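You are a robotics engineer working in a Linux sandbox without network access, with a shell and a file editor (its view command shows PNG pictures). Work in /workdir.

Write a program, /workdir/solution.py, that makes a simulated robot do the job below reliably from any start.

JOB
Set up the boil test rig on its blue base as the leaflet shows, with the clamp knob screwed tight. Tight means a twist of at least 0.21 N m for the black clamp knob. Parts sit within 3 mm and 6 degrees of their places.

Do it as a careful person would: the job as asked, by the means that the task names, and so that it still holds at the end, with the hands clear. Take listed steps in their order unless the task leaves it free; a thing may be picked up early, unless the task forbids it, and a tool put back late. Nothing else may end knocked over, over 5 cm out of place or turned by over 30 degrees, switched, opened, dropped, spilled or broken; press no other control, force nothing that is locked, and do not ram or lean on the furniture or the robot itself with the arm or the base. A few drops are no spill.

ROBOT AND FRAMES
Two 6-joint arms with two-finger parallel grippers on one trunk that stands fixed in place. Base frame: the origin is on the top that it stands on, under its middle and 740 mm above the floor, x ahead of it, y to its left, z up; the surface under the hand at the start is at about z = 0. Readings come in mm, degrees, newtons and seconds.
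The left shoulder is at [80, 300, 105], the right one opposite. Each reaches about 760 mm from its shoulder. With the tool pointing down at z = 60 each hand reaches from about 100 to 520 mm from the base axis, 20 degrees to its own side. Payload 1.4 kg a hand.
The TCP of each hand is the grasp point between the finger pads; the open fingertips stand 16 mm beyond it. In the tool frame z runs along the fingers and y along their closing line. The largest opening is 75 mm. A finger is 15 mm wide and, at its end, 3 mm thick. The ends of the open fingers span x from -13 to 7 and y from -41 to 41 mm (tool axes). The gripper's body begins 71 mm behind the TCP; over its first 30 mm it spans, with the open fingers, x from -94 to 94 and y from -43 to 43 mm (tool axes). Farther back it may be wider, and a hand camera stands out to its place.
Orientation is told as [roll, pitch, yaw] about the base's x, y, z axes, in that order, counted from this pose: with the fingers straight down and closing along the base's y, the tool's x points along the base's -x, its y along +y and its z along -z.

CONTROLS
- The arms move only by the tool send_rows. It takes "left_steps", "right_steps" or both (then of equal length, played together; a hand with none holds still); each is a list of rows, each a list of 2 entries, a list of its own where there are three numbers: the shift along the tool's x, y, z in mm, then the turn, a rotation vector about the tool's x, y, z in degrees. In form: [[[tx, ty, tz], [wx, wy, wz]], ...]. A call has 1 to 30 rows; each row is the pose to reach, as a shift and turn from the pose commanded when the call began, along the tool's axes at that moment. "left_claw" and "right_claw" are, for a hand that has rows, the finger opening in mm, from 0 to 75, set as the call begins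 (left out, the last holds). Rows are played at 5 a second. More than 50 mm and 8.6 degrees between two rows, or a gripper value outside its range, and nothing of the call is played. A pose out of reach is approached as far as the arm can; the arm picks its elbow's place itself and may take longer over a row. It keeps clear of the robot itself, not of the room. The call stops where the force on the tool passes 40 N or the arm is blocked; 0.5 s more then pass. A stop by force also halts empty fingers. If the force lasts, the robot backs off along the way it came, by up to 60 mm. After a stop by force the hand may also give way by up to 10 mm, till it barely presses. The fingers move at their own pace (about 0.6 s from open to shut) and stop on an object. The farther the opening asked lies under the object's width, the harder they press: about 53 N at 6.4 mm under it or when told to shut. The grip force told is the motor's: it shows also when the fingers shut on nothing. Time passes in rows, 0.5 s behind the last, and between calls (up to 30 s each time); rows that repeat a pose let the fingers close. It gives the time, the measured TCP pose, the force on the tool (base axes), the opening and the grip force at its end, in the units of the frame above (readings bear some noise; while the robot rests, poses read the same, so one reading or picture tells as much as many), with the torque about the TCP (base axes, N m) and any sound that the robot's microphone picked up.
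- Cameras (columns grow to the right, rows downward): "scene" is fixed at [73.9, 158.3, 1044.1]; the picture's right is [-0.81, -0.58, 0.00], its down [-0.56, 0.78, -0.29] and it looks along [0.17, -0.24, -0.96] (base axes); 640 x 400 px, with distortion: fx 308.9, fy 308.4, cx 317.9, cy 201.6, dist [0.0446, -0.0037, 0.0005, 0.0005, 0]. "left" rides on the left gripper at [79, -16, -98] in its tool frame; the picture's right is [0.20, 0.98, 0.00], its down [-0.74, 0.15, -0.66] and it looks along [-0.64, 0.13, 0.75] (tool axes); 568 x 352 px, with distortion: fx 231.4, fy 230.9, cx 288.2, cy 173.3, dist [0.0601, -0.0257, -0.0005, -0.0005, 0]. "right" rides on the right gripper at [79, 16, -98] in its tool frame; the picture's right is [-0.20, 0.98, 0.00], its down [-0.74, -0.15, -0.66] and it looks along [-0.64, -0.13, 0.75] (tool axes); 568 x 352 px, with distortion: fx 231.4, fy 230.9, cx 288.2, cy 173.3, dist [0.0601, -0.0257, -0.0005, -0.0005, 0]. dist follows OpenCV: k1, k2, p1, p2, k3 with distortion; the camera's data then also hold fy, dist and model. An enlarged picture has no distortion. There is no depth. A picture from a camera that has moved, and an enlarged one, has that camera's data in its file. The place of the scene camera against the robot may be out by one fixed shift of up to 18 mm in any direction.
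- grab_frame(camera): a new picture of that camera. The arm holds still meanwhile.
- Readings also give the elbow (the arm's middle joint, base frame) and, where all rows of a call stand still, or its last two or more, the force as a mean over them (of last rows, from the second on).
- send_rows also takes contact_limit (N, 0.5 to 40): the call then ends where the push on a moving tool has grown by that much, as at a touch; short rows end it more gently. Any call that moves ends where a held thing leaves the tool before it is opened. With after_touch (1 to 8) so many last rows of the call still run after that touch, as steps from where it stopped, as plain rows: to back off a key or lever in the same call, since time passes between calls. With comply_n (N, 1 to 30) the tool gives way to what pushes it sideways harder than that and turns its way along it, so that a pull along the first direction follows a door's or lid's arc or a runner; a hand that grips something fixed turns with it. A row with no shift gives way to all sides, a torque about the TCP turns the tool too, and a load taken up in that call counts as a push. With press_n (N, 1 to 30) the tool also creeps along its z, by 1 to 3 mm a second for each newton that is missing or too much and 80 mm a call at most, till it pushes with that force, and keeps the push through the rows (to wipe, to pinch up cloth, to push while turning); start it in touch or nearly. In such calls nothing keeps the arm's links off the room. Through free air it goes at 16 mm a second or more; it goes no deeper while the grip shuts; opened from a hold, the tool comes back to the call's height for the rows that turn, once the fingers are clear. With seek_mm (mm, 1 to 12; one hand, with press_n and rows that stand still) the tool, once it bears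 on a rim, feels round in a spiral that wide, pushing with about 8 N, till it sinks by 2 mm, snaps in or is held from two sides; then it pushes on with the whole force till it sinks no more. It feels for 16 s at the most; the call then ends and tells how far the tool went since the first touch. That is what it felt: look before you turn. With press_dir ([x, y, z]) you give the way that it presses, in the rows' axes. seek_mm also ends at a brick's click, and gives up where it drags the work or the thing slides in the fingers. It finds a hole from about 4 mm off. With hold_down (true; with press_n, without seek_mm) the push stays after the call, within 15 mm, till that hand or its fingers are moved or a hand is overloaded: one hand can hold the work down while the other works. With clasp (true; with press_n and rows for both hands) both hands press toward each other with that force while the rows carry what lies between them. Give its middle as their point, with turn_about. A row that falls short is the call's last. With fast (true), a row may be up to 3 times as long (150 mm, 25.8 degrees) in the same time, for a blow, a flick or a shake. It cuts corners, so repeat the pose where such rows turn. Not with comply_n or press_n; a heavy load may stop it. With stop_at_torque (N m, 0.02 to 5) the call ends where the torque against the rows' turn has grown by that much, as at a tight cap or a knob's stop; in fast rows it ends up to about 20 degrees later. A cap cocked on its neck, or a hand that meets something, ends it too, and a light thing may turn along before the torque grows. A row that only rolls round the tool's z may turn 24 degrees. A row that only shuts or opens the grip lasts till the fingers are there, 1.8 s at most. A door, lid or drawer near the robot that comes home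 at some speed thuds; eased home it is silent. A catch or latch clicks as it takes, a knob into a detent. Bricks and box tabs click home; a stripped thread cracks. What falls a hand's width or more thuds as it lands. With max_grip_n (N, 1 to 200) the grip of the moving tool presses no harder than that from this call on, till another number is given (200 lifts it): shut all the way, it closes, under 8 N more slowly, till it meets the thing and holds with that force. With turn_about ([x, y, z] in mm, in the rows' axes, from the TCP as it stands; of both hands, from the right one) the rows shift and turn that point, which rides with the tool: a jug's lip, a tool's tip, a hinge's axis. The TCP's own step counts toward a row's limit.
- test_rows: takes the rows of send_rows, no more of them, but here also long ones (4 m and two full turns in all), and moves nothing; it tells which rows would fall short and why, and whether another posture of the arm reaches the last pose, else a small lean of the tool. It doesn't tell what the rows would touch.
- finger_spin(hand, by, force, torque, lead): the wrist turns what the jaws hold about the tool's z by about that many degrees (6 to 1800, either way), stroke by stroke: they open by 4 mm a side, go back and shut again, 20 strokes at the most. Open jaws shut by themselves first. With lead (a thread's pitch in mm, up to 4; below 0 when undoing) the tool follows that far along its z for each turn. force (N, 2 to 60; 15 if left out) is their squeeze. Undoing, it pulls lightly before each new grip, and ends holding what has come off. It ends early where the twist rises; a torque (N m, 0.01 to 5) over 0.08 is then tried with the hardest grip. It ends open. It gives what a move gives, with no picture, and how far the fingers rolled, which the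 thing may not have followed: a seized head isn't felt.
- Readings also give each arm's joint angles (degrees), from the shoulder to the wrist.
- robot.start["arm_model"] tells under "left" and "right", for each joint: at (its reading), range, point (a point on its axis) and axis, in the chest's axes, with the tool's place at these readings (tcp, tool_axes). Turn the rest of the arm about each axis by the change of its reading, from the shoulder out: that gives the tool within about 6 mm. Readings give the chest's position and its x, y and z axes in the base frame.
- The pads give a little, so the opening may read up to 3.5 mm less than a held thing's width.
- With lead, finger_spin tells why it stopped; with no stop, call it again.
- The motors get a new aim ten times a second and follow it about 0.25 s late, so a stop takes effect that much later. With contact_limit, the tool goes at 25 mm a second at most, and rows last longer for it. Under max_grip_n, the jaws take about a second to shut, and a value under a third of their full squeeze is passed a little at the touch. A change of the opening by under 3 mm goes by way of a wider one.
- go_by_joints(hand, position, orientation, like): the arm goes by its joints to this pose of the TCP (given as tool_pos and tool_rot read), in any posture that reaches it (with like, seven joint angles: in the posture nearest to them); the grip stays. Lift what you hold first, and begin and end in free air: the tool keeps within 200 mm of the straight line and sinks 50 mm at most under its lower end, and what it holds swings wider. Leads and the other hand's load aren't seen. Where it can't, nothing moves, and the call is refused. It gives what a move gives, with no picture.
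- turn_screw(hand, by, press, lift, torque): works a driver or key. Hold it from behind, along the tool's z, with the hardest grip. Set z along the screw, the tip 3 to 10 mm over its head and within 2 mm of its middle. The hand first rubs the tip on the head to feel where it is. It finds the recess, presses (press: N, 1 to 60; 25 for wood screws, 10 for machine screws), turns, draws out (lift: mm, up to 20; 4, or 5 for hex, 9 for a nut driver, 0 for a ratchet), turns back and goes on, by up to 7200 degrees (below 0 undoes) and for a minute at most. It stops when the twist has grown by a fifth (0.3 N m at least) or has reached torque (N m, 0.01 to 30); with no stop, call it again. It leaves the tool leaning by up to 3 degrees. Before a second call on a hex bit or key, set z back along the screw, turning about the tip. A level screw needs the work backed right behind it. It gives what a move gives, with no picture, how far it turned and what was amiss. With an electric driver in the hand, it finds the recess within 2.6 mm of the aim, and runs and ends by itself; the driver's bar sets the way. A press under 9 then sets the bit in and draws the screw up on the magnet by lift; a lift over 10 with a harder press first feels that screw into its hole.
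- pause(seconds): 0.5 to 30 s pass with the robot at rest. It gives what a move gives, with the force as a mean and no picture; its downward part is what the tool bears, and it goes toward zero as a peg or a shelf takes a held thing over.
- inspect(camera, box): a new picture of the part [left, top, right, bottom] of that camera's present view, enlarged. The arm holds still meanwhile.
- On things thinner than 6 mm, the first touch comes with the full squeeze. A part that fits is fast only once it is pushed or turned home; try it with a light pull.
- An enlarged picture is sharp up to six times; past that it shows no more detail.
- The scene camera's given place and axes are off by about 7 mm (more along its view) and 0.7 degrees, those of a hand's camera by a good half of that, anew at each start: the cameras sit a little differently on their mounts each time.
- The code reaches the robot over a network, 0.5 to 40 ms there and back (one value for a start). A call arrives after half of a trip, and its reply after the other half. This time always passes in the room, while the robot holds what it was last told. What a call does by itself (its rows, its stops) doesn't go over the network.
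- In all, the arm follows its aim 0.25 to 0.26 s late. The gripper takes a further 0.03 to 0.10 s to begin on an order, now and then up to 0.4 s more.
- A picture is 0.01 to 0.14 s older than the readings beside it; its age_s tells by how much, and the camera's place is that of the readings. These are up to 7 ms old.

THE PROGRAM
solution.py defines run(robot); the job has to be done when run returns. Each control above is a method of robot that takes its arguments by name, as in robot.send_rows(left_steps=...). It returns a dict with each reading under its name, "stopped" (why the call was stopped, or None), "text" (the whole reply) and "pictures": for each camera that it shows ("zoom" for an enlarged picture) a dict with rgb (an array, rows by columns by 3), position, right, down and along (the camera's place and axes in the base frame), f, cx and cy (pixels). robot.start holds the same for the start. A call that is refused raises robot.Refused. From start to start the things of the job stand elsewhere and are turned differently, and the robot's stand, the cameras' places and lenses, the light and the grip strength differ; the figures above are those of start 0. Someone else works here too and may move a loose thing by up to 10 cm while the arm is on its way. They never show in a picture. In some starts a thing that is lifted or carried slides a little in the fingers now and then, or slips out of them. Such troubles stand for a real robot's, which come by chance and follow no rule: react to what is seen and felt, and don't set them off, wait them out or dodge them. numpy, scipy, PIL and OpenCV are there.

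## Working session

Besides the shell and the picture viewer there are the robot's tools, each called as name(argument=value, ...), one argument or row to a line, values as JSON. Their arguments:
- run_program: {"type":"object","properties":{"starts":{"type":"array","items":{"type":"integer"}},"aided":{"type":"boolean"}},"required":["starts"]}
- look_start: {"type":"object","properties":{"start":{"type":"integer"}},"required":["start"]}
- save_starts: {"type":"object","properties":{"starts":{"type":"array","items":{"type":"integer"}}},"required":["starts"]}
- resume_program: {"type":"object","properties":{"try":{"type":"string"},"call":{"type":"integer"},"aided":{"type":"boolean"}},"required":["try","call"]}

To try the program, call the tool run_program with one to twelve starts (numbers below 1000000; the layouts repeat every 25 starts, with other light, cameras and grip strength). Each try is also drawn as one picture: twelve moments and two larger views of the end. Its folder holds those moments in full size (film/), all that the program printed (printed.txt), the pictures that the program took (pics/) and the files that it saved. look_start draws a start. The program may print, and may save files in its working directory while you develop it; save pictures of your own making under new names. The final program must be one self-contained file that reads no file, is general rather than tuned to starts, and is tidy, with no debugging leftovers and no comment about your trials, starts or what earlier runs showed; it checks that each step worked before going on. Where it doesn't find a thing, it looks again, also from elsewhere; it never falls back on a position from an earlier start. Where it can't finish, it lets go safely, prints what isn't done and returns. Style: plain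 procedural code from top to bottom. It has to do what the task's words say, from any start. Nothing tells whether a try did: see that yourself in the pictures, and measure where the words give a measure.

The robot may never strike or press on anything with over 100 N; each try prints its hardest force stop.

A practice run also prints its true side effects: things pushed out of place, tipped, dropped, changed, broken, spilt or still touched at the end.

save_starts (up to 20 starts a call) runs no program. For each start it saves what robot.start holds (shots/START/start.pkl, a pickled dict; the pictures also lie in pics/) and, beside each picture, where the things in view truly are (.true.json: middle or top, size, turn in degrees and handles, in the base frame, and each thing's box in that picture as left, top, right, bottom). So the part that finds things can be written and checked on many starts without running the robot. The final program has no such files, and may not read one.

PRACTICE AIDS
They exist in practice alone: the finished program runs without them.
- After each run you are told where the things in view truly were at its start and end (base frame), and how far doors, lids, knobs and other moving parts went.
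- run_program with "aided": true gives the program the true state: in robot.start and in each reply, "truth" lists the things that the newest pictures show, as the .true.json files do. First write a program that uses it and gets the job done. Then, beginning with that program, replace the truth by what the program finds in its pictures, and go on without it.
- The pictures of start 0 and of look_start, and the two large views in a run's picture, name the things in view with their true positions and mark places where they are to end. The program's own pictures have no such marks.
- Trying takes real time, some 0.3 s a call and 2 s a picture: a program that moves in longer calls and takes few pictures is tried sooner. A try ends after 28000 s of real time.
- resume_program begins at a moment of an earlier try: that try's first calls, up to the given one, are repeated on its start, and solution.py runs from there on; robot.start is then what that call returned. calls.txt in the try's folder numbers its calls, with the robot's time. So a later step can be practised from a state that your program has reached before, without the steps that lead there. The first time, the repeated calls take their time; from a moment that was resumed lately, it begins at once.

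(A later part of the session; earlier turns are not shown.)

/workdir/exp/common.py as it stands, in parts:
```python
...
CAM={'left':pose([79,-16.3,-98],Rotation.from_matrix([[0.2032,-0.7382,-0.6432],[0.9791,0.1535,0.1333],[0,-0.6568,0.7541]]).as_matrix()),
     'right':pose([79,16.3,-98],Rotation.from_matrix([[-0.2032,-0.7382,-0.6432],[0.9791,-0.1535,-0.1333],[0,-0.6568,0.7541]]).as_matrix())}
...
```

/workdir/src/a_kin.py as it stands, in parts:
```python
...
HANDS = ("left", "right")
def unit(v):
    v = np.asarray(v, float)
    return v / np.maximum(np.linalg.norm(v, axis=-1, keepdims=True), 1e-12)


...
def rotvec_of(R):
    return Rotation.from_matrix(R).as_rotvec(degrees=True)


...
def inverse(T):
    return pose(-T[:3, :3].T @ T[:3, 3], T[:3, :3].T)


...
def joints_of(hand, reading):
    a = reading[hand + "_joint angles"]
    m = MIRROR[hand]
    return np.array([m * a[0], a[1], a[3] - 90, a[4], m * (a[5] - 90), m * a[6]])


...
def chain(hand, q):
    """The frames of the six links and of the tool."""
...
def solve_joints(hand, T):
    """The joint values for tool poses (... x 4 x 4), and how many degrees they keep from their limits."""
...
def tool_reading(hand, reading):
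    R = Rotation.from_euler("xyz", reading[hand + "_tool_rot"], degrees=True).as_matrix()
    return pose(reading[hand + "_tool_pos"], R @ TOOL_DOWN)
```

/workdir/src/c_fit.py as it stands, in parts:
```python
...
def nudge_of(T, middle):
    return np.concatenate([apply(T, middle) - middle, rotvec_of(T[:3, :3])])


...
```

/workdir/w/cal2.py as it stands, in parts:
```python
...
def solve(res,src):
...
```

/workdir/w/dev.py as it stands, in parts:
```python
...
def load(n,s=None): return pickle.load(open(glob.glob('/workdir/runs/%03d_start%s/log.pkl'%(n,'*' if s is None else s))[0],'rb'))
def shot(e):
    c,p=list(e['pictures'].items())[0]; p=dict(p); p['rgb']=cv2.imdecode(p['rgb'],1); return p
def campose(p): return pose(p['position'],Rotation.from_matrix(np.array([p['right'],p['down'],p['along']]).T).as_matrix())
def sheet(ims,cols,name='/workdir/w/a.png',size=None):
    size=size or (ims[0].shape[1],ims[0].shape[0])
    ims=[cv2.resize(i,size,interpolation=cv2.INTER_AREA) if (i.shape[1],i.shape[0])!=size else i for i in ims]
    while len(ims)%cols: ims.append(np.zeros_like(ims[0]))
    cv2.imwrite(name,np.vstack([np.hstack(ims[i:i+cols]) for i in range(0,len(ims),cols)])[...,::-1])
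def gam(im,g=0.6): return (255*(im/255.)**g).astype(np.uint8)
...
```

```bash
cd /workdir; python3 -c "
import pickle,numpy as np
np.set_printoptions(precision=2,suppress=True,linewidth=200)
o=pickle.load(open('runs/009_start21/fr.pkl','rb'))
for e in o[:40]: print('%4.1f'%e[1],e[2],e[3],e[4],e[5])
o=pickle.load(open('runs/009_start8/fr.pkl','rb'))
for i,e in enumerate(o): 
  if i%20 in (2,4,11,17): print('%4.1f'%e[1],e[2],e[3],e[4],e[5])
"
```

```text
 2.0 [-0.34 -0.05 -0.37 -1.16 -0.62 -0.77] [-0.33 -0.06 -0.35 -1.12 -0.63 -0.73] 3.2 [2.0, -0.7, 1.5]
 0.0 [-0.08  0.35  0.31  0.81  0.5   0.62] [-0.03  0.34  0.35  0.88  0.47  0.67] 3.9 [-1.0, 0.3, -1.6]
-2.0 [0.41 0.35 0.3  0.99 0.98 1.12] [0.47 0.34 0.25 0.98 1.07 1.17] 4.6 [-1.3, 1.1, -1.1]
 0.0 [ 0.17 -0.46 -0.51 -0.91 -0.22 -0.37] [ 0.17 -0.36 -0.45 -0.92 -0.23 -0.33] 5.4 [1.1, -0.1, 1.1]
 2.0 [-0.14 -0.05 -0.13 -0.83 -0.66 -0.75] [-0.23 -0.06 -0.15 -0.82 -0.73 -0.83] 6.1 [0.9, -0.1, 1.3]
 1.8 [-0.17 -0.04 -0.21 -0.28 -0.41 -0.31] [-0.13 -0.06 -0.25 -0.32 -0.33 -0.23] 6.8 [-1.4, 0.5, -1.3]
 1.6 [ 0.04  0.14 -0.06 -0.09 -0.21 -0.11] [ 0.07  0.14 -0.05 -0.12 -0.13 -0.03] 7.5 [-0.6, -0.5, -2.4]
 1.4 [0.18 0.3  0.15 0.07 0.04 0.11] [0.17 0.34 0.15 0.08 0.07 0.07] 8.3 [0.0, 0.3, 1.2]
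 1.2 [0.27 0.61 0.56 0.36 0.24 0.3 ] [0.27 0.54 0.45 0.28 0.17 0.27] 9.0 [0.3, 0.1, 0.7]
 1.0 [-0.17  0.04  0.05  0.32  0.2   0.4 ] [-0.13  0.04  0.05  0.28  0.27  0.47] 9.7 [-0.6, 0.5, -1.2]
 0.5 [0.17 0.45 0.44 0.7  0.71 0.84] [0.17 0.44 0.45 0.68 0.67 0.87] 10.4 [-1.5, 0.6, -2.6]
 0.0 [0.1  0.39 0.39 0.9  0.68 0.61] [0.07 0.34 0.25 0.78 0.67 0.57] 11.2 [-0.3, 0.4, -1.3]
 0.2 [-0.04  0.18  0.17  0.68  0.41  0.29] [-0.03  0.14  0.15  0.58  0.37  0.27] 11.9 [-0.3, 0.3, 0.3]
 0.4 [-0.22  0.02  0.    0.47  0.22  0.11] [-0.23 -0.06 -0.05  0.38  0.17  0.07] 12.6 [0.3, -0.8, 1.4]
 0.6 [-0.17 -0.19 -0.17  0.17 -0.06 -0.16] [-0.13 -0.16 -0.15  0.18 -0.03 -0.13] 13.4 [1.7, 0.2, 1.3]
 0.8 [-0.22  0.    0.07 -0.05 -0.15 -0.25] [-0.23  0.04  0.15 -0.02 -0.13 -0.33] 14.1 [-0.3, -0.4, -0.5]
 1.0 [-0.42 -0.22 -0.15 -0.25 -0.35 -0.45] [-0.43 -0.16 -0.05 -0.22 -0.33 -0.53] 14.9 [0.5, -1.0, -0.9]
 1.5 [-0.19 -0.05 -0.11 -0.61 -0.4  -0.53] [-0.23 -0.06 -0.05 -0.62 -0.43 -0.53] 15.6 [1.5, -0.7, 2.5]
 1.5 [-0.13 -0.05 -0.1  -0.54 -0.23 -0.37] [-0.23 -0.06 -0.05 -0.52 -0.33 -0.43] 16.3 [1.2, 0.5, 1.6]
 1.5 [-0.19 -0.08 -0.14 -0.58 -0.35 -0.44] [-0.23 -0.06 -0.05 -0.52 -0.33 -0.43] 17.0 [1.7, 0.2, 1.3]
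 2.0 [-0.42 -0.3  -0.22 -0.92 -1.18 -0.86] [-0.42 -0.23 -0.09 -0.84 -1.13 -0.84] 19.5 [2.4, -1.0, 1.8]
 0.0 [0.02 0.46 0.64 1.01 0.59 0.79] [0.08 0.47 0.61 1.06 0.57 0.76] 20.2 [-1.2, 0.0, -1.4]
-2.0 [0.02 0.32 0.47 1.13 0.59 0.66] [0.08 0.37 0.51 1.16 0.57 0.66] 20.9 [-1.3, -0.1, -1.2]
 0.0 [-0.07 -0.07 -0.06 -0.81 -0.64 -0.49] [-0.12 -0.03  0.11 -0.74 -0.63 -0.44] 21.6 [2.2, -0.1, 0.6]
 2.0 [ 0.13  0.07 -0.09 -0.97 -0.51 -0.58] [ 0.18  0.07 -0.09 -0.94 -0.53 -0.54] 22.4 [2.1, -0.3, 1.6]
 1.8 [ 0.14  0.2  -0.05 -0.52  0.1  -0.03] [ 0.18  0.17 -0.09 -0.44  0.07 -0.04] 23.1 [-1.3, -0.6, -0.4]
 1.6 [ 0.22  0.35  0.13 -0.28  0.21  0.09] [ 0.28  0.37  0.11 -0.24  0.27  0.16] 23.8 [-2.4, 0.4, -0.9]
 1.4 [ 0.13  0.45  0.34 -0.07  0.4   0.31] [ 0.18  0.47  0.31 -0.04  0.47  0.26] 24.5 [-1.5, -0.2, -0.3]
 1.2 [0.1  0.44 0.42 0.13 0.49 0.44] [0.08 0.47 0.41 0.16 0.47 0.46] 25.3 [-2.7, 0.6, -1.4]
 1.0 [0.04 0.18 0.2  0.3  0.52 0.41] [0.08 0.27 0.31 0.36 0.57 0.46] 26.0 [-2.1, -0.1, -1.2]
 0.5 [0.15 0.04 0.02 0.52 0.66 0.76] [ 0.18 -0.03  0.01  0.46  0.67  0.76] 26.7 [-1.2, 0.9, -0.8]
 0.0 [0.2  0.41 0.56 0.86 0.64 0.58] [0.18 0.37 0.51 0.76 0.57 0.56] 27.4 [-1.7, 0.3, -0.2]
 0.2 [-0.03  0.11  0.28  0.62  0.26  0.24] [-0.02  0.07  0.21  0.56  0.37  0.26] 28.2 [-1.7, -0.2, -1.7]
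 0.4 [-0.04  0.01  0.21  0.31  0.2   0.12] [-0.02 -0.03  0.21  0.36  0.17  0.06] 28.9 [1.9, 0.5, 0.1]
 0.6 [-0.14 -0.16  0.05  0.13  0.01 -0.08] [-0.12 -0.23  0.01  0.16 -0.03 -0.04] 29.6 [-1.5, -0.6, -1.9]
 0.8 [-0.33 -0.03 -0.01 -0.15 -0.27 -0.29] [-0.32 -0.03  0.01 -0.04 -0.23 -0.24] 30.3 [2.0, 0.3, 0.8]
 1.0 [-0.2  -0.23 -0.19 -0.33 -0.45 -0.47] [-0.12 -0.23 -0.19 -0.24 -0.43 -0.44] 31.1 [0.9, 0.0, 0.5]
 1.5 [-0.1   0.03  0.28 -0.4  -0.42 -0.73] [-0.12 -0.03  0.31 -0.44 -0.53 -0.74] 31.8 [0.8, -0.2, 1.1]
 1.5 [-0.03  0.03  0.27 -0.32 -0.36 -0.7 ] [-0.02 -0.03  0.31 -0.34 -0.33 -0.64] 32.5 [0.9, -0.7, 0.2]
 1.5 [-0.03  0.03  0.27 -0.32 -0.36 -0.7 ] [-0.02  0.07  0.31 -0.34 -0.33 -0.64] 33.2 [1.5, -1.1, -0.4]
-2.0 [-0.15  0.33  0.41  1.05  0.59  0.96] [-0.13  0.34  0.35  0.98  0.67  0.97] 4.7 [-2.1, 0.4, -2.4]
 2.0 [-0.22 -0.2  -0.54 -1.21 -0.71 -0.76] [-0.23 -0.26 -0.65 -1.22 -0.73 -0.83] 6.1 [0.8, -0.7, 1.7]
 0.0 [-0.07 -0.2  -0.25  0.38  0.28  0.46] [-0.03 -0.16 -0.25  0.48  0.37  0.47] 11.2 [-0.9, 0.8, -2.0]
 1.5 [-0.11 -0.05 -0.09 -0.63 -0.5  -0.37] [-0.13 -0.06 -0.05 -0.62 -0.53 -0.33] 15.5 [1.1, -0.2, 1.5]
-2.0 [ 0.02  0.03 -0.19  0.67  0.54  0.96] [ 0.08  0.07 -0.19  0.66  0.57  0.96] 20.6 [-2.4, 0.2, -2.0]
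 2.0 [-0.1  -0.12 -0.09 -1.06 -0.73 -0.69] [-0.12 -0.13 -0.19 -1.14 -0.73 -0.64] 22.0 [0.9, 0.3, 0.8]
 0.0 [-0.16  0.22  0.34  0.61  0.17  0.51] [-0.22  0.27  0.41  0.66  0.17  0.46] 27.2 [-1.9, 0.0, -1.4]
 1.5 [-0.37 -0.06 -0.33 -0.87 -0.74 -0.86] [-0.42 -0.03 -0.19 -0.74 -0.83 -0.94] 31.4 [2.0, -0.6, 1.1]
-2.0 [-0.26  0.34  0.37  0.84  0.47  0.53] [-0.31  0.37  0.42  0.85  0.5   0.49] 37.1 [-1.6, 1.1, -0.1]
 2.0 [-0.5  -0.11 -0.06 -0.8  -0.87 -1.2 ] [-0.51 -0.13 -0.08 -0.75 -0.9  -1.21] 38.6 [1.1, -0.3, 0.6]
 0.0 [-0.09  0.07  0.21  0.56  0.47  0.61] [-0.01  0.07  0.22  0.55  0.5   0.59] 43.6 [-1.1, -0.1, -0.7]
 1.5 [-0.21 -0.04 -0.19 -0.63 -0.42 -0.71] [-0.21 -0.13 -0.18 -0.65 -0.4  -0.71] 47.8 [1.9, -0.3, 1.0]
```

```bash
cd /workdir/w; cat > t.py <<'EOF'
from dev import *
L=load(9,21)
for e in L[:44]:
    T=tool_reading('right',e['state']); C=e['cmd']['right']
    print(T[:3,3]-C[:3,3], rotvec_of(T[:3,:3]@C[:3,:3].T), C[:3,3])
print(L[5]['text'])
EOF
python3 t.py
```

```text
[ 1.8 -0.8 -1.8] [-0.  -0.3 -0.1] [ 369.4 -297.1  155.8]
[-4.6 -1.2 -1.6] [-0.12  1.12 -1.45] [ 330. -300.  240.]
[-3.53 -0.18  0.28] [0.2  0.7  0.63] [ 328.43 -294.92  240.22]
[ 1.6 -1.5  0.8] [-0.2  -0.71 -0.85] [ 330. -300.  240.]
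[ 2.15 -0.32  0.86] [-0.47 -0.74 -1.  ] [ 331.55 -305.18  239.84]
[-1.4  1.3 -0.4] [0.08 0.78 0.6 ] [ 330. -300.  240.]
[-2.73  0.82 -0.52] [0.23 0.61 0.83] [ 328.43 -294.92  240.22]
[-0.49  0.22  0.71] [0.21 0.04 0.31] [ 328.59 -295.42  240.19]
[-0.55  0.73  0.83] [ 0.13 -0.13  0.24] [ 328.75 -295.93  240.17]
[-0.8   0.83  0.55] [ 0.01 -0.19  0.07] [ 328.9  -296.43  240.15]
[-1.26  0.84  0.08] [-0.08 -0.35 -0.1 ] [ 329.06 -296.94  240.12]
[ 0.98 -1.15  0.3 ] [ 0.   -0.24 -0.62] [ 329.22 -297.45  240.1 ]
[ 0.59 -0.68  0.35] [-0.26 -0.54 -0.89] [ 329.61 -298.72  240.05]
[ 1.7 -1.2  0.7] [-0.37 -0.77 -0.75] [ 330. -300.  240.]
[ 1.86 -1.31  0.68] [-0.27 -0.62 -0.49] [ 329.84 -299.49  240.02]
[ 1.81 -1.72  0.66] [-0.17 -0.46 -0.42] [ 329.69 -298.98  240.04]
[ 1.57 -0.83  0.34] [-0.03 -0.18 -0.  ] [ 329.53 -298.47  240.06]
[-0.28 -0.74 -0.38] [0.02 0.07 0.07] [ 329.38 -297.96  240.08]
[-0.02 -1.25 -0.4 ] [0.11 0.23 0.14] [ 329.22 -297.45  240.1 ]
[-1.93 -0.02 -0.36] [0.12 0.44 0.46] [ 328.83 -296.18  240.16]
[-1.73 -0.12 -0.36] [0.04 0.42 0.31] [ 328.83 -296.18  240.16]
[-1.73 -0.12 -0.36] [0.12 0.44 0.36] [ 328.83 -296.18  240.16]
[-2.7 -0.1 -0.9] [-0.02  0.71  0.86] [ 450. -300.  190.]
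[-2.04 -0.25 -3.02] [0.13 1.17 1.01] [ 447.74 -290.85  194.62]
[ 0.9 -0.9  1.2] [ 0.18 -0.95 -0.94] [ 450. -300.  190.]
[ 2.12 -0.99  1.7 ] [ 0.03 -1.07 -0.85] [ 451.88 -309.31  185.4 ]
[-2.6  0.9 -2.1] [0.08 0.9  0.73] [ 450. -300.  190.]
[-3.24  1.65 -1.52] [-0.13  0.92  0.89] [ 447.74 -290.85  194.62]
[-1.99  0.46  0.34] [-0.11  0.27  0.08] [ 447.99 -291.76  194.16]
[-1.92  0.77  0.7 ] [-0.09  0.04  0.  ] [ 448.22 -292.67  193.7 ]
[-1.96 -0.22  0.47] [-0.05 -0.1  -0.38] [ 448.46 -293.58  193.23]
[-1.49 -0.51  0.43] [-0.02 -0.24 -0.56] [ 448.69 -294.49  192.77]
[ 0.18 -0.9   0.69] [-0.05 -0.36 -0.61] [ 448.92 -295.4   192.31]
[ 1.73 -0.2   1.55] [ 0.1  -0.66 -0.84] [ 449.47 -297.7   191.15]
[0.7 0.  1.1] [-0.01 -0.81 -0.66] [ 450. -300.  190.]
[ 1.11 -0.72  0.34] [ 0.01 -0.48 -0.38] [ 449.79 -299.08  190.46]
[ 0.42 -0.74 -0.52] [-0.05 -0.14 -0.27] [ 449.58 -298.16  190.92]
[ 0.54 -0.96 -1.08] [-0.06  0.09 -0.09] [ 449.36 -297.24  191.38]
[-0.44 -1.68 -0.55] [-0.02  0.22  0.07] [ 449.14 -296.32  191.85]
[-0.22 -0.4  -1.11] [-0.04  0.45  0.45] [ 448.92 -295.4   192.31]
[-2.34 -0.18 -2.86] [-0.27  0.77  0.7 ] [ 448.34 -293.12  193.46]
[-2.04  0.12 -2.56] [-0.29  0.67  0.7 ] [ 448.34 -293.12  193.46]
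[-2.04  0.12 -2.56] [-0.29  0.67  0.7 ] [ 448.34 -293.12  193.46]
[6.2 0.  0.2] [-0.26 -1.18 -1.51] [ 250. -300.  150.]
time: 5.4
left_tool_pos: [400.0, 296.5, 131.3]
left_tool_rot: [-0.5, -0.5, 0.4]
left_wrist_force: [-0.5, -0.6, 0.1]
left_torque: [-0.03, -0.01, 0.02]
left_grip_width: 75.1
left_grip_force: 0.1
left_joint angles: [0.3, 24.9, 0.0, 72.6, 82.0, 89.5, 0.7]
left_elbow: [189.6, 300.8, 347.4]
right_tool_pos: [328.6, -298.7, 239.6]
right_tool_rot: [0.4, -29.3, 20.4]
right_wrist_force: [1.1, -0.1, 1.1]
right_torque: [0.02, 0.07, 0.01]
right_grip_width: 74.9
right_grip_force: 0.1
right_joint angles: [-3.7, -11.5, 0.0, 89.8, 74.7, 78.1, -21.3]
right_elbow: [27.7, -296.0, 364.2]
right joints allow a turn about the tool's z of: [150.0, -100.0]
chest position: [0.0, 0.0, 105.2]
chest axes: [[1.0, 0.0, 0.0], [0.0, 1.0, 0.0], [0.0, 0.0, 1.0]]
```

```bash
cd /workdir/w; cat > t.py <<'EOF'
from dev import *
ims=[]
for s in (2,9,16):
    L=load(7,s); print(s,[ (i,e['tag'][0] if isinstance(e['tag'],tuple) else e['tag']) for i,e in enumerate(L) if e['tag']][:6], len(L))
    for e in L:
        if e['tag'] and 'knob' in str(e['tag']): ims.append(gam(shot(e)['rgb'],0.45)[:,110:460])
sheet(ims[:12],4)
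EOF
python3 t.py; cat room.py; cat fp.py | head -40
```

```text
2 [(6, 'black spacer'), (9, 'green probe arm'), (12, 'copper simmer ring'), (15, 'copper simmer ring'), (18, 'dial thermometer'), (21, 'draft screen')] 56
9 [(6, 'green probe arm'), (10, 'green probe arm'), (13, 'black spacer'), (16, 'red pot ring'), (19, 'dial thermometer'), (22, 'dial thermometer')] 54
16 [(6, 'orange probe bung'), (10, 'orange probe bung'), (14, 'black spacer'), (17, 'black spacer'), (21, 'red pot ring'), (24, 'green probe arm')] 56
from dev import *
import json
def top(s,z,n=2.0):
    d=pickle.load(open(f'/workdir/shots/{s}/start.pkl','rb')); p=d['pictures']['scene']; C=campose(p)
    tr=json.load(open(f'/workdir/shots/{s}/pics/000_scene.true.json'))['things']; c=[t for t in tr if t['name']=='draft screen'][0]['centre']
    o=np.array([c[0]-111,c[1]-175,0])
    K=np.array([[p['f'],0,p['cx']],[0,p['fy'],p['cy']],[0,0,1]]); im=cv2.undistort(p['rgb'],K,p['dist'])
    xs,ys=np.meshgrid(np.arange(600,-450,-n),np.arange(900,-900,-n),indexing='ij')
    pic=dict(f=p['f'],centre=np.array([p['cx'],p['cy']]))
    im=cv2.remap(gam(im,.7),project(pic,apply(inverse(C),np.stack([xs,ys,0*xs+z],-1)+o)).astype(np.float32),None,cv2.INTER_LINEAR)
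    for x in range(-400,600,100):
        for y in range(-800,900,100): cv2.circle(im,(int((900-y)/n),int((600-x)/n)),2,(255,0,0) if x and y else (0,255,0),-1)
    return im
if __name__=='__main__': sheet([top(s,0) for s in (6,24,20,23)],2)
from parts0 import *
import json
V={}
for s in (2,9,16):
    tr=json.load(open(f'/workdir/shots/{s}/pics/000_scene.true.json'))['things']
    y0=[t for t in tr if t['name']=='draft screen'][0]['centre'][1]-175
    tr.append(dict(name='peg',centre=[434,y0-340,9],yaw=0,tilt=0))
    for e in load(7,s):
        if not e['tag']: continue
        sh=shot(e); pic=picture_of(sh); C=campose(sh)
        for t in tr:
            if t['name'] not in PAR or t['tilt'] not in (0,90,180): continue
            m=PAR[t['name']][0](PAR[t['name']][1])
            c=np.array(t['centre'],float); v=apply(inverse(C),c)
            if not in_frame(pic,v,30) or pic['f']/v[2]<1.4: continue
            best=None
            Rs=[turn(Z*t['yaw'])@turn(X*t['tilt'])] if t['tilt']!=90 else [turn(Z*(t['yaw']+k))@turn(X*90) for k in (0,90,180,270)]
            if 'arm' in t['name'] or 'pot ring' in t['name']: Rs=[turn(Z*(t['yaw']+k)) for k in (0,90,180,270)]
            for R in Rs:
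                T=inverse(C)@pose(c-R@m['middle']*(t['name']!='peg'),R)
                r=rough(pic,m,T,px=pic['f']*.11,prior=held_by(10,3),reach=(12,8,4,2.5))
                if r and (best is None or r[1]>best[1]): best=(*r,R)
            if best and best[1]>.4: V.setdefault(t['name'],[]).append([best[0],[pic],[],best[1]])
out={}
ims=[]
for n,views in V.items():
    b,p=PAR[n]; print(n,len(views),['%.2f'%v[3] for v in views])
    free=[k for k in p if k not in ('L','o','h','r') or n in('peg','black clamp knob')]
    fit_shape(b,p,free,views,reach=(8,6,4,3,2,2),sig=.8,count=600,pp=held_by(5,2))
    for v in sorted(views,key=lambda v:-v[1][0]['f']/v[0][2,3])[:2]:
        m=b(p); pic=v[1][0]; c=apply(v[0],m['middle']); u=project(pic,c); r=int(pic['f']*m['radius']/c[2])
        k=330/(2*r); im=overlay(pic,[(m,v[0])],k,700); ims.append(window(im,int(u[0]*k)-165,int(u[1]*k)-165,330,330))
sheet(ims,6)Traceback (most recent call last):
  File "/workdir/w/t.py", line 7, in <module>
    sheet(ims[:12],4)
    ~~~~~^^^^^^^^^^^^
  File "/workdir/w/dev.py", line 9, in sheet
    size=size or (ims[0].shape[1],ims[0].shape[0])
                  ~~~^^^
IndexError: list index out of range
```

View /workdir/w/a.png

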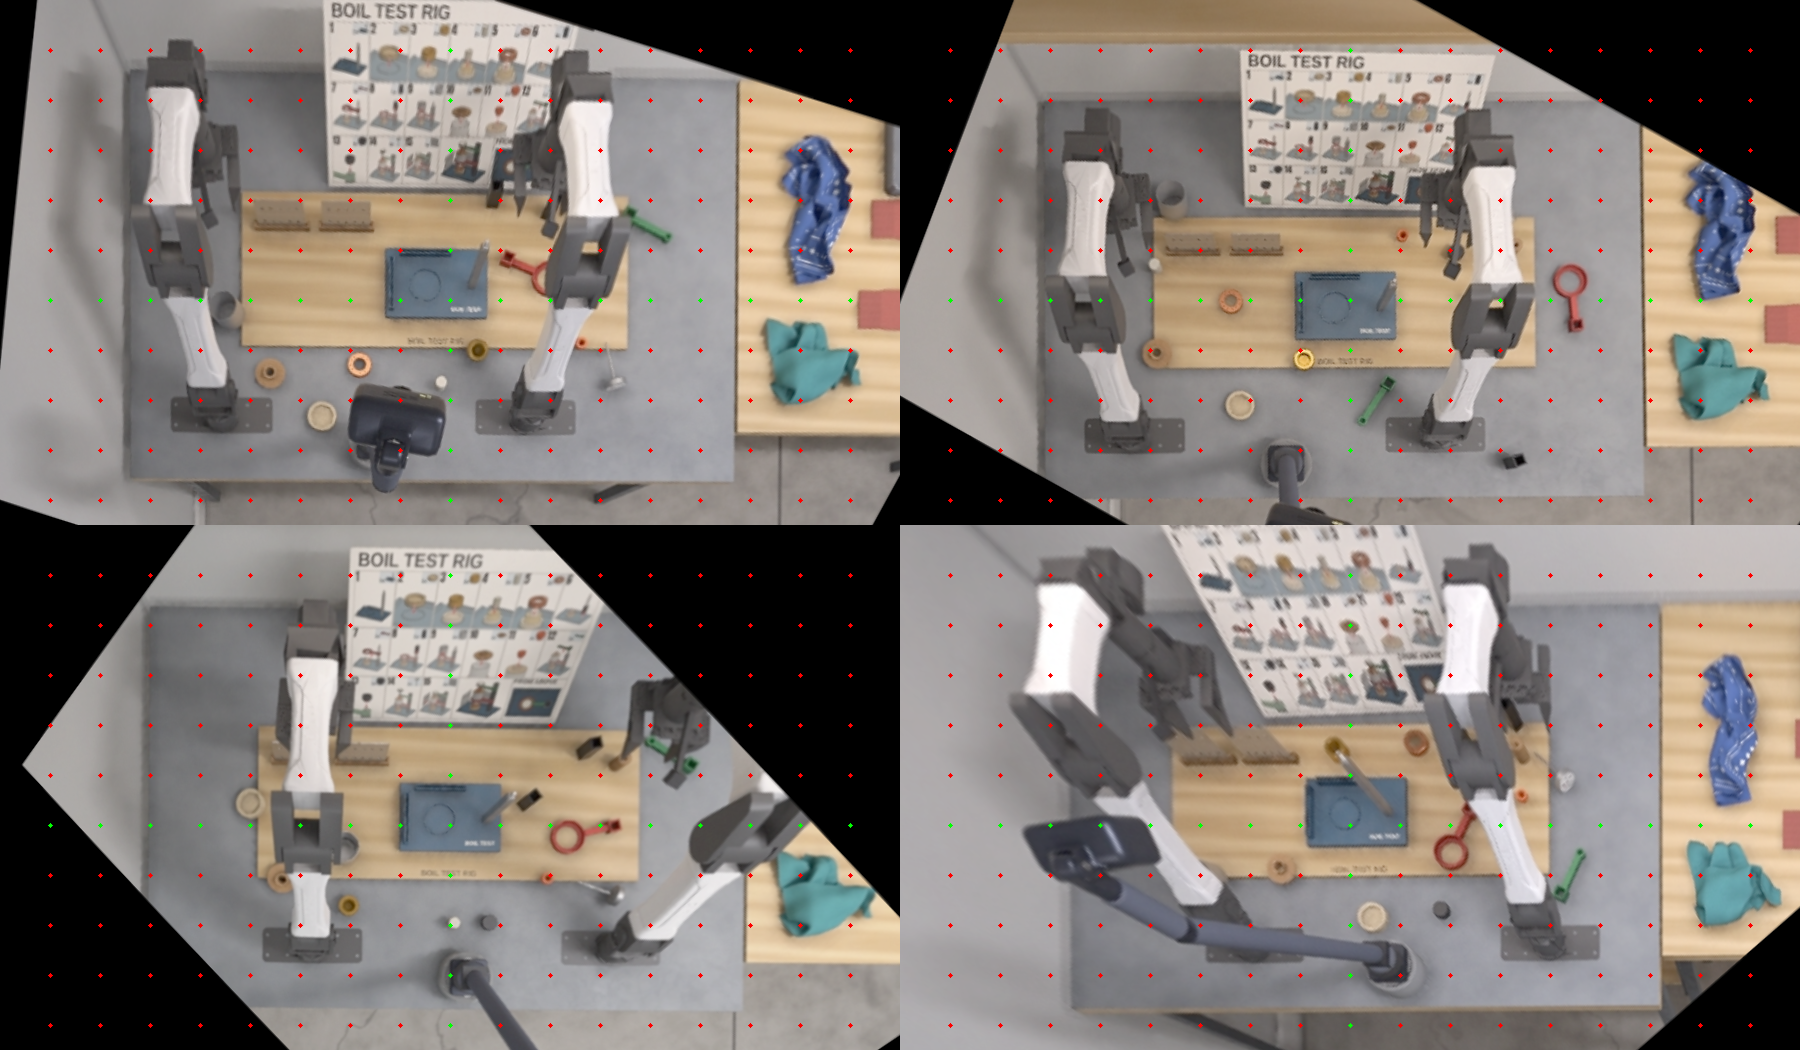

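```bash
cd /workdir/w; cat > t.py <<'EOF'
from dev import *
import json
names=set()
for s in range(25):
    T=[]
    for c in ('scene','left','right'):
        T+=json.load(open(f'/workdir/shots/{s}/pics/000_{c}.true.json'))['things']
    sc=[t for t in T if t['name']=='draft screen']; o=np.array(min(t['centre'] for t in sc))-[111,175,54]
    lf=[t for t in T if 'leaflet' in t['name']]
    names|={t['name'] for t in T}
    d=pickle.load(open(f'/workdir/shots/{s}/start.pkl','rb'))
    m=[nudge_of(inverse(tool_reading(h,d))@campose(d['pictures'][h]),0*X) for h in HANDS]
    print(s,o[:2],[(np.array(t['centre'])-o,t['size'],t['yaw'],t['tilt']) for t in lf[:1]],m[0][:3],d['pictures']['left']['f'],np.array(d['pictures']['scene']['position']).round())
print(names)
EOF
python3 t.py
```

```text
0 [ 314. -120.] [] [ 79.02 -16.35 -97.68] 231.4 [  74.  158. 1044.]
1 [ 312. -120.] [] [ 79.45 -15.95 -97.62] 231.4 [ -915. -1503.  1514.]
2 [314.  80.] [] [ 78.85 -15.56 -97.72] 231.4 [-149. -448.  928.]
3 [314. 180.] [] [ 78.86 -16.83 -98.08] 231.4 [-187. -290.  942.]
4 [314.  80.] [] [ 78.09 -16.39 -97.77] 231.4 [-441. -712.  985.]
5 [314.  80.] [] [ 79.08 -15.66 -97.76] 231.4 [ -85. -508.  870.]
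6 [ 314. -120.] [] [ 79.32 -16.55 -97.98] 231.4 [-312.   39. 1446.]
7 [314.  80.] [] [ 78.23 -16.84 -97.74] 231.4 [-392. -509.  716.]
8 [314.  80.] [] [ 79.25 -15.59 -97.95] 231.4 [-241. -493.  787.]
9 [314. 180.] [] [ 78.04 -16.73 -97.76] 231.4 [  47. -430.  929.]
10 [314.  80.] [] [ 78.99 -16.76 -97.85] 231.4 [-201. -516. 1204.]
11 [314. 130.] [] [ 79.35 -15.78 -97.75] 231.4 [-122. -556.  722.]
12 [ 314. -120.] [] [ 78.67 -17.19 -97.63] 231.4 [-155. -840. 1233.]
13 [ 314. -120.] [] [ 77.99 -17.14 -97.71] 231.4 [-428. -914. 1012.]
14 [ 314. -120.] [] [ 77.95 -15.97 -97.91] 231.4 [-227.  360.  845.]
15 [ 314. -120.] [] [ 77.76 -16.27 -97.81] 231.4 [ -314. -1084.   934.]
16 [314. -20.] [] [ 78.14 -16.24 -98.2 ] 231.4 [  10. -209. 1146.]
17 [264.  80.] [(array([290.,   0., 133.]), [420.0, 193.0, 265.0], -90.0, 0)] [ 78.72 -15.4  -97.82] 231.4 [-365. -716. 1053.]
18 [314. -20.] [] [ 79.09 -16.56 -97.85] 231.4 [ -189. -1084.   868.]
19 [314.  80.] [(array([299., -50., 133.]), [420.0, 193.0, 265.0], -90.0, 0)] [ 79.08 -16.79 -97.95] 231.4 [-402. -640. 1093.]
20 [314.  30.] [] [ 78.99 -17.16 -97.85] 231.4 [  35.  267. 1109.]
21 [314. -20.] [] [ 79.15 -16.1  -98.06] 231.4 [   3. -223. 1115.]
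22 [314. 255.] [] [ 77.7 -16.  -97.9] 231.4 [ -83. -470.  877.]
23 [314.  80.] [] [ 78.88 -15.82 -97.92] 231.4 [-574. -744. 1461.]
24 [ 314. -120.] [] [ 77.89 -16.4  -97.77] 231.4 [ -81.   20. 1436.]
{'round heat tile', 'boil test rig board', 'black spacer', 'red pot ring', 'orange probe bung', 'green probe arm', 'blue rig base', 'white wick roll', 'teal pack towel', 'black clamp knob', 'cork lid', 'small test pot', 'brass test burner', 'blue bandana', 'dial thermometer', 'boil test rig leaflet', 'copper simmer ring', 'draft screen'}
```

```bash
cd /workdir/w; cat > t.py <<'EOF'
from dev import *
exec(open('../exp/common.py').read())
L=load(7,21); E=[e for e in L if e['tag']]
for h in HANDS:
    O=[]
    for e in E[::2]:
        if e['kw']['camera']!=h: continue
        C=campose(shot(e)); Tc=C@inverse(CAM[h]); Tr=tool_reading(h,e['state'])
        O.append(np.r_[nudge_of(inverse(Tr)@Tc,0*X),solve_joints(h,Tc)[0]-joints_of(h,e['state']),nudge_of(inverse(chain(h,joints_of(h,e['state']))[-1])@Tr,0*X)])
    O=np.array(O); print(O[:8]); print(O.mean(0),O.std(0),sep='\n')
print(shot(E[0]).keys(),shot(E[0])['position'],shot(E[0])['right'])
print([ (np.array(shot(a)['position'])-shot(b)['position']) for a,b in zip(E[:12:2],E[1::2])])
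EOF
python3 t.py; python3 cal2.py
```

```text
[[ 0.11 -0.6   0.06  0.03  0.02  0.04 -0.18 -0.08  0.04  0.07 -0.12 -0.09 -0.11 -0.03 -0.43 -0.05  0.01  0.03]
 [ 0.35 -0.07 -0.5   0.05  0.02  0.11 -0.06 -0.06 -0.02  0.11  0.01  0.01 -0.18 -0.19  0.09  0.   -0.01 -0.04]
 [-0.31 -0.64 -0.14  0.01 -0.03  0.   -0.08 -0.21  0.09  0.05 -0.03  0.06 -0.2   0.17 -0.45 -0.05  0.02  0.14]
 [-0.12 -0.77 -0.04  0.02 -0.01  0.03  0.02 -0.21  0.13  0.03  0.02 -0.01  0.01  0.1  -0.34 -0.08  0.01 -0.04]
 [ 0.06 -0.93  0.18  0.02  0.    0.08  0.06 -0.18  0.22  0.   -0.05  0.09  0.15 -0.04 -0.2  -0.01  0.05 -0.07]
 [-0.04 -0.65  0.08  0.01  0.03  0.03 -0.07 -0.09  0.08  0.1   0.01 -0.02  0.03 -0.29 -0.02  0.1  -0.01 -0.04]
 [-0.2  -0.57 -0.32 -0.02 -0.01  0.07 -0.09 -0.16  0.21 -0.06 -0.03  0.05 -0.16 -0.01  0.09  0.01 -0.    0.06]
 [ 0.02 -0.73 -0.27  0.01  0.03  0.01 -0.08 -0.14  0.15  0.05 -0.06 -0.02 -0.02 -0.22  0.21  0.06  0.01  0.01]]
[ 0.01 -0.62 -0.13  0.01  0.03  0.06 -0.08 -0.12  0.1   0.03 -0.04 -0.01 -0.03 -0.01 -0.02  0.01 -0.   -0.  ]
[0.21 0.19 0.24 0.03 0.03 0.03 0.07 0.05 0.07 0.05 0.04 0.06 0.17 0.18 0.26 0.05 0.03 0.05]
[[-1.06 -0.52 -1.31  0.06  0.03  0.04  0.09  0.3  -0.6   0.32  0.07  0.09 -0.24 -0.12  0.21 -0.05  0.02 -0.03]
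 [-1.33 -0.51 -1.35  0.09 -0.04  0.03  0.07  0.29 -0.7   0.32  0.06  0.07  0.15 -0.43  0.13 -0.02  0.06 -0.06]
 [-1.73 -1.11 -0.75  0.05  0.04 -0.    0.26  0.22 -0.55  0.22  0.14  0.27  0.14  0.14 -0.04 -0.08  0.    0.01]
 [-1.45 -0.22 -1.5   0.02 -0.    0.03 -0.01  0.32 -0.68  0.4  -0.05 -0.04  0.12  0.3   0.09 -0.06  0.03 -0.05]
 [-0.51 -1.22 -1.09 -0.01  0.02 -0.02  0.1   0.24 -0.61  0.28  0.06  0.17 -0.15  0.01 -0.13  0.06  0.    0.07]
 [-1.11 -0.94 -0.93  0.02  0.03  0.    0.06  0.27 -0.6   0.31  0.05  0.05 -0.12 -0.19 -0.25 -0.   -0.01  0.  ]
 [-1.7  -0.32 -1.35  0.06 -0.04  0.03  0.09  0.24 -0.64  0.35 -0.    0.08 -0.13  0.09  0.05 -0.07  0.03 -0.05]
 [-1.01 -1.06 -1.03  0.06  0.05  0.01  0.1   0.22 -0.6   0.27  0.1   0.12  0.14 -0.17 -0.17 -0.    0.02 -0.03]]
[-1.07 -0.95 -1.11  0.04  0.01  0.01  0.09  0.28 -0.66  0.33  0.05  0.09 -0.1   0.02 -0.04 -0.01  0.   -0.02]
[0.41 0.53 0.25 0.03 0.03 0.02 0.06 0.06 0.12 0.08 0.04 0.07 0.19 0.18 0.17 0.05 0.04 0.05]
dict_keys(['position', 'right', 'down', 'along', 'f', 'cx', 'cy', 'age_s', 'rgb']) [209.5 238.9 338.9] [0.9  0.3  0.31]
[array([ 0. , -0.1,  0. ]), array([0., 0., 0.]), array([0., 0., 0.]), array([0., 0., 0.]), array([0., 0., 0.]), array([0., 0., 0.])]
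0.98 0.7004377161946787
   left 0 rms [1.04 0.59 0.81 0.17 0.12 0.24] cam [ 2.55 -3.18  0.65 -0.36  0.31 -0.  ] g [ 0.    0.03 -0.    0.44  0.4  -0.  ] base [ 0.7   0.95  0.17  0.02  0.05 -0.32]
   right 0 rms [0.68 0.9  0.73 0.15 0.09 0.16] cam [-1.31 -2.18 -0.13  0.1  -0.43 -0.28] g [-0.   -0.06 -0.02  0.48  0.89 -0.  ] base [-1.45 -0.79  0.03  0.09  0.12 -0.14]
0.99 0.7073132458985958
   left 0 rms [0.91 0.43 0.56 0.13 0.09 0.15] cam [ 2.27 -3.17 -2.01 -0.29  0.27  0.03] g [ 0.    0.03 -0.01  0.47  0.56  0.  ] base [ 0.41  1.02  0.09  0.01  0.08 -0.27]
   right 0 rms [0.67 0.84 0.49 0.12 0.07 0.14] cam [-1.28 -2.46 -2.93  0.09 -0.34 -0.23] g [ 0.   -0.05 -0.    0.47  1.11  0.  ] base [-1.63 -0.73  0.05  0.08  0.14 -0.19]
1 0.711272989236084
   left 0 rms [0.79 0.52 0.37 0.11 0.08 0.13] cam [ 1.98 -3.27 -4.67 -0.23  0.23  0.05] g [ 0.    0.04 -0.01  0.53  0.72  0.  ] base [ 0.16  1.07  0.   -0.01  0.09 -0.22]
   right 0 rms [0.71 0.85 0.47 0.11 0.08 0.13] cam [-1.2  -2.43 -5.94  0.09 -0.27 -0.21] g [-0.   -0.05  0.    0.44  1.3   0.  ] base [-1.88 -0.7   0.06  0.07  0.16 -0.25]
   left 1 rms [0.67 0.51 0.46 0.11 0.08 0.13] cam [ 2.04 -3.3  -5.03 -0.22  0.24  0.06] g [ 0.    0.05 -0.04  0.5   0.67  0.  ] base [ 0.19  1.23  0.1   0.02  0.06 -0.26]
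   right 1 rms [0.82 0.88 0.58 0.1  0.08 0.14] cam [-1.37 -2.35 -6.36  0.15 -0.29 -0.19] g [-0.   -0.04  0.03  0.45  1.27 -0.  ] base [-1.93 -0.66  0.12  0.06  0.19 -0.26]
   left 2 rms [0.7  0.54 0.39 0.11 0.08 0.11] cam [ 2.12 -3.46 -4.76 -0.24  0.23  0.03] g [ 0.    0.04  0.01  0.55  0.61 -0.  ] base [ 0.04  1.19  0.04 -0.01  0.07 -0.22]
   right 2 rms [0.69 0.84 0.47 0.1  0.08 0.11] cam [-1.07 -2.31 -6.4   0.08 -0.26 -0.21] g [ 0.   -0.04 -0.06  0.49  1.35  0.  ] base [-1.77 -0.44  0.23  0.06  0.2  -0.27]
1.01 0.7112377275486341
   left 0 rms [0.71 0.76 0.46 0.12 0.09 0.2 ] cam [ 1.81 -3.49 -7.29 -0.19  0.18  0.05] g [ 0.    0.05 -0.01  0.59  0.88 -0.  ] base [-0.03  1.12 -0.09 -0.02  0.12 -0.19]
   right 0 rms [0.76 1.02 0.65 0.15 0.09 0.15] cam [-1.23 -2.83 -8.62  0.08 -0.18 -0.16] g [-0.   -0.05  0.03  0.44  1.54  0.  ] base [-2.11 -0.69  0.08  0.07  0.18 -0.29]
1.02 0.7068013746066103
   left 0 rms [0.67 1.07 0.76 0.15 0.11 0.29] cam [ 1.61 -3.72 -9.9  -0.14  0.13  0.06] g [-0.    0.05 -0.    0.64  1.03 -0.  ] base [-0.27  1.22 -0.17 -0.02  0.13 -0.15]
   right 0 rms [0.83 1.23 0.88 0.18 0.1  0.18] cam [ -1.28  -3.25 -11.24   0.07  -0.11  -0.11] g [-0.   -0.05  0.06  0.45  1.77 -0.  ] base [-2.21 -0.64  0.09  0.06  0.19 -0.32]
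```

```bash
cd /workdir/w; cat > t.py <<'EOF'
from dev import *
ims=[]
for s in (0,24,13,15,14,1):
    d=pickle.load(open(f'/workdir/shots/{s}/start.pkl','rb')); p=d['pictures']['scene']
    K=np.array([[p['f'],0,p['cx']],[0,p['fy'],p['cy']],[0,0,1]]); im=gam(cv2.undistort(p['rgb'],K,p['dist']),.7)
    ims.append(im)
sheet(ims,3)
EOF
python3 t.py
```

```text
(no output)
```

View /workdir/w/a.png

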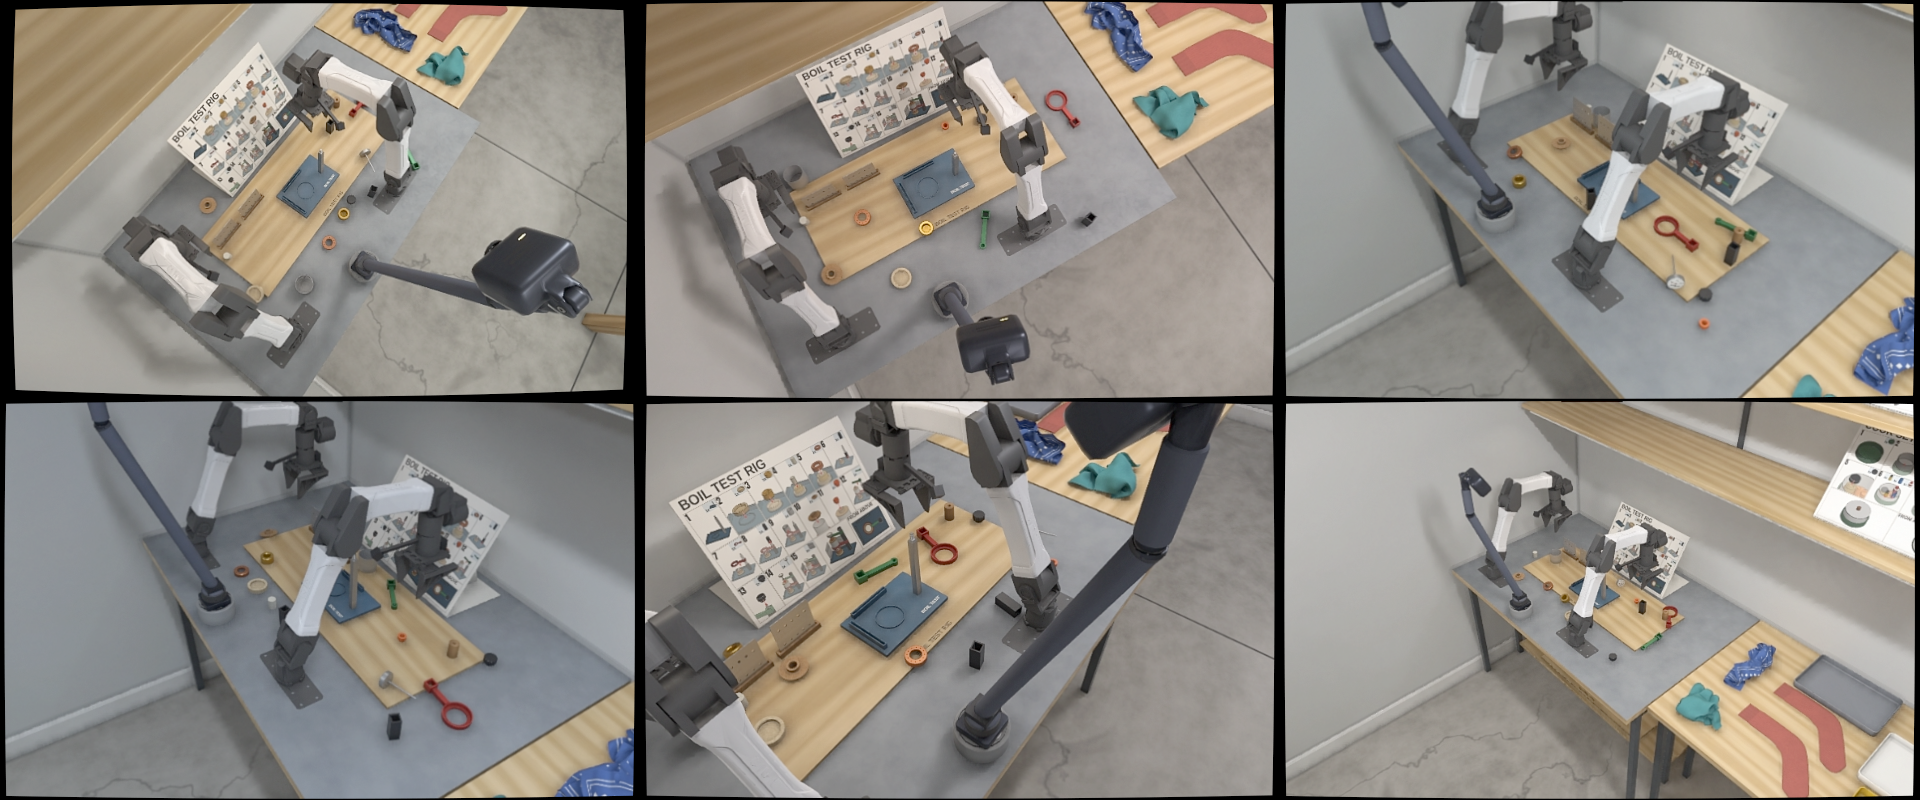

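```bash
cd /workdir/w; cat > t.py <<'EOF'
from dev import *
def ray(s,u,v):
    p=pickle.load(open(f'/workdir/shots/{s}/start.pkl','rb'))['pictures']['scene']; C=campose(p)
    return C[:3,3],unit(C[:3,:3]@[(u-p['cx'])/p['f'],(v-p['cy'])/p['fy'],1])
def tri(obs,ax=[0,1,2]):
    A=0;b=0
    for o in obs:
        e,d=ray(*o); e=e[ax]; d=unit(d[ax]); M=np.eye(len(ax))-np.outer(d,d); A=A+M; b=b+M@e
    return np.linalg.solve(A,b)
print('shelf',tri([(1,245,15),(1,635,185),(0,15,192),(0,285,3),(24,7,138),(24,335,3)],[0,2]))
print('elbow',tri([(13,100,45),(15,100,22),(14,510,148),(1,190,115)]))
print('bottom',tri([(13,210,190),(15,208,185),(14,350,305)]))
print('base top',tri([(13,216,212),(15,216,208),(14,341,331)]))
print('head',tri([(1,198,84),(24,353,340),(0,525,265)]))
print('leaflet tl',tri([(0,168,140),(24,155,73),(14,30,102)]),tri([(0,261,44),(24,302,8),(14,198,17)]),'bl',tri([(0,232,198),(24,202,157),(14,114,227)]))
EOF
python3 t.py
```

```text
shelf [353.02 728.68]
elbow [-164.29   15.95  562.76]
bottom [-15.09  -7.03 120.41]
base top [-4.78  0.24 32.49]
head [-115.9    -7.73  686.41]
leaflet tl [640.39  78.09 289.03] [ 629.15 -323.12  290.47] bl [490.64  85.67  50.72]
```

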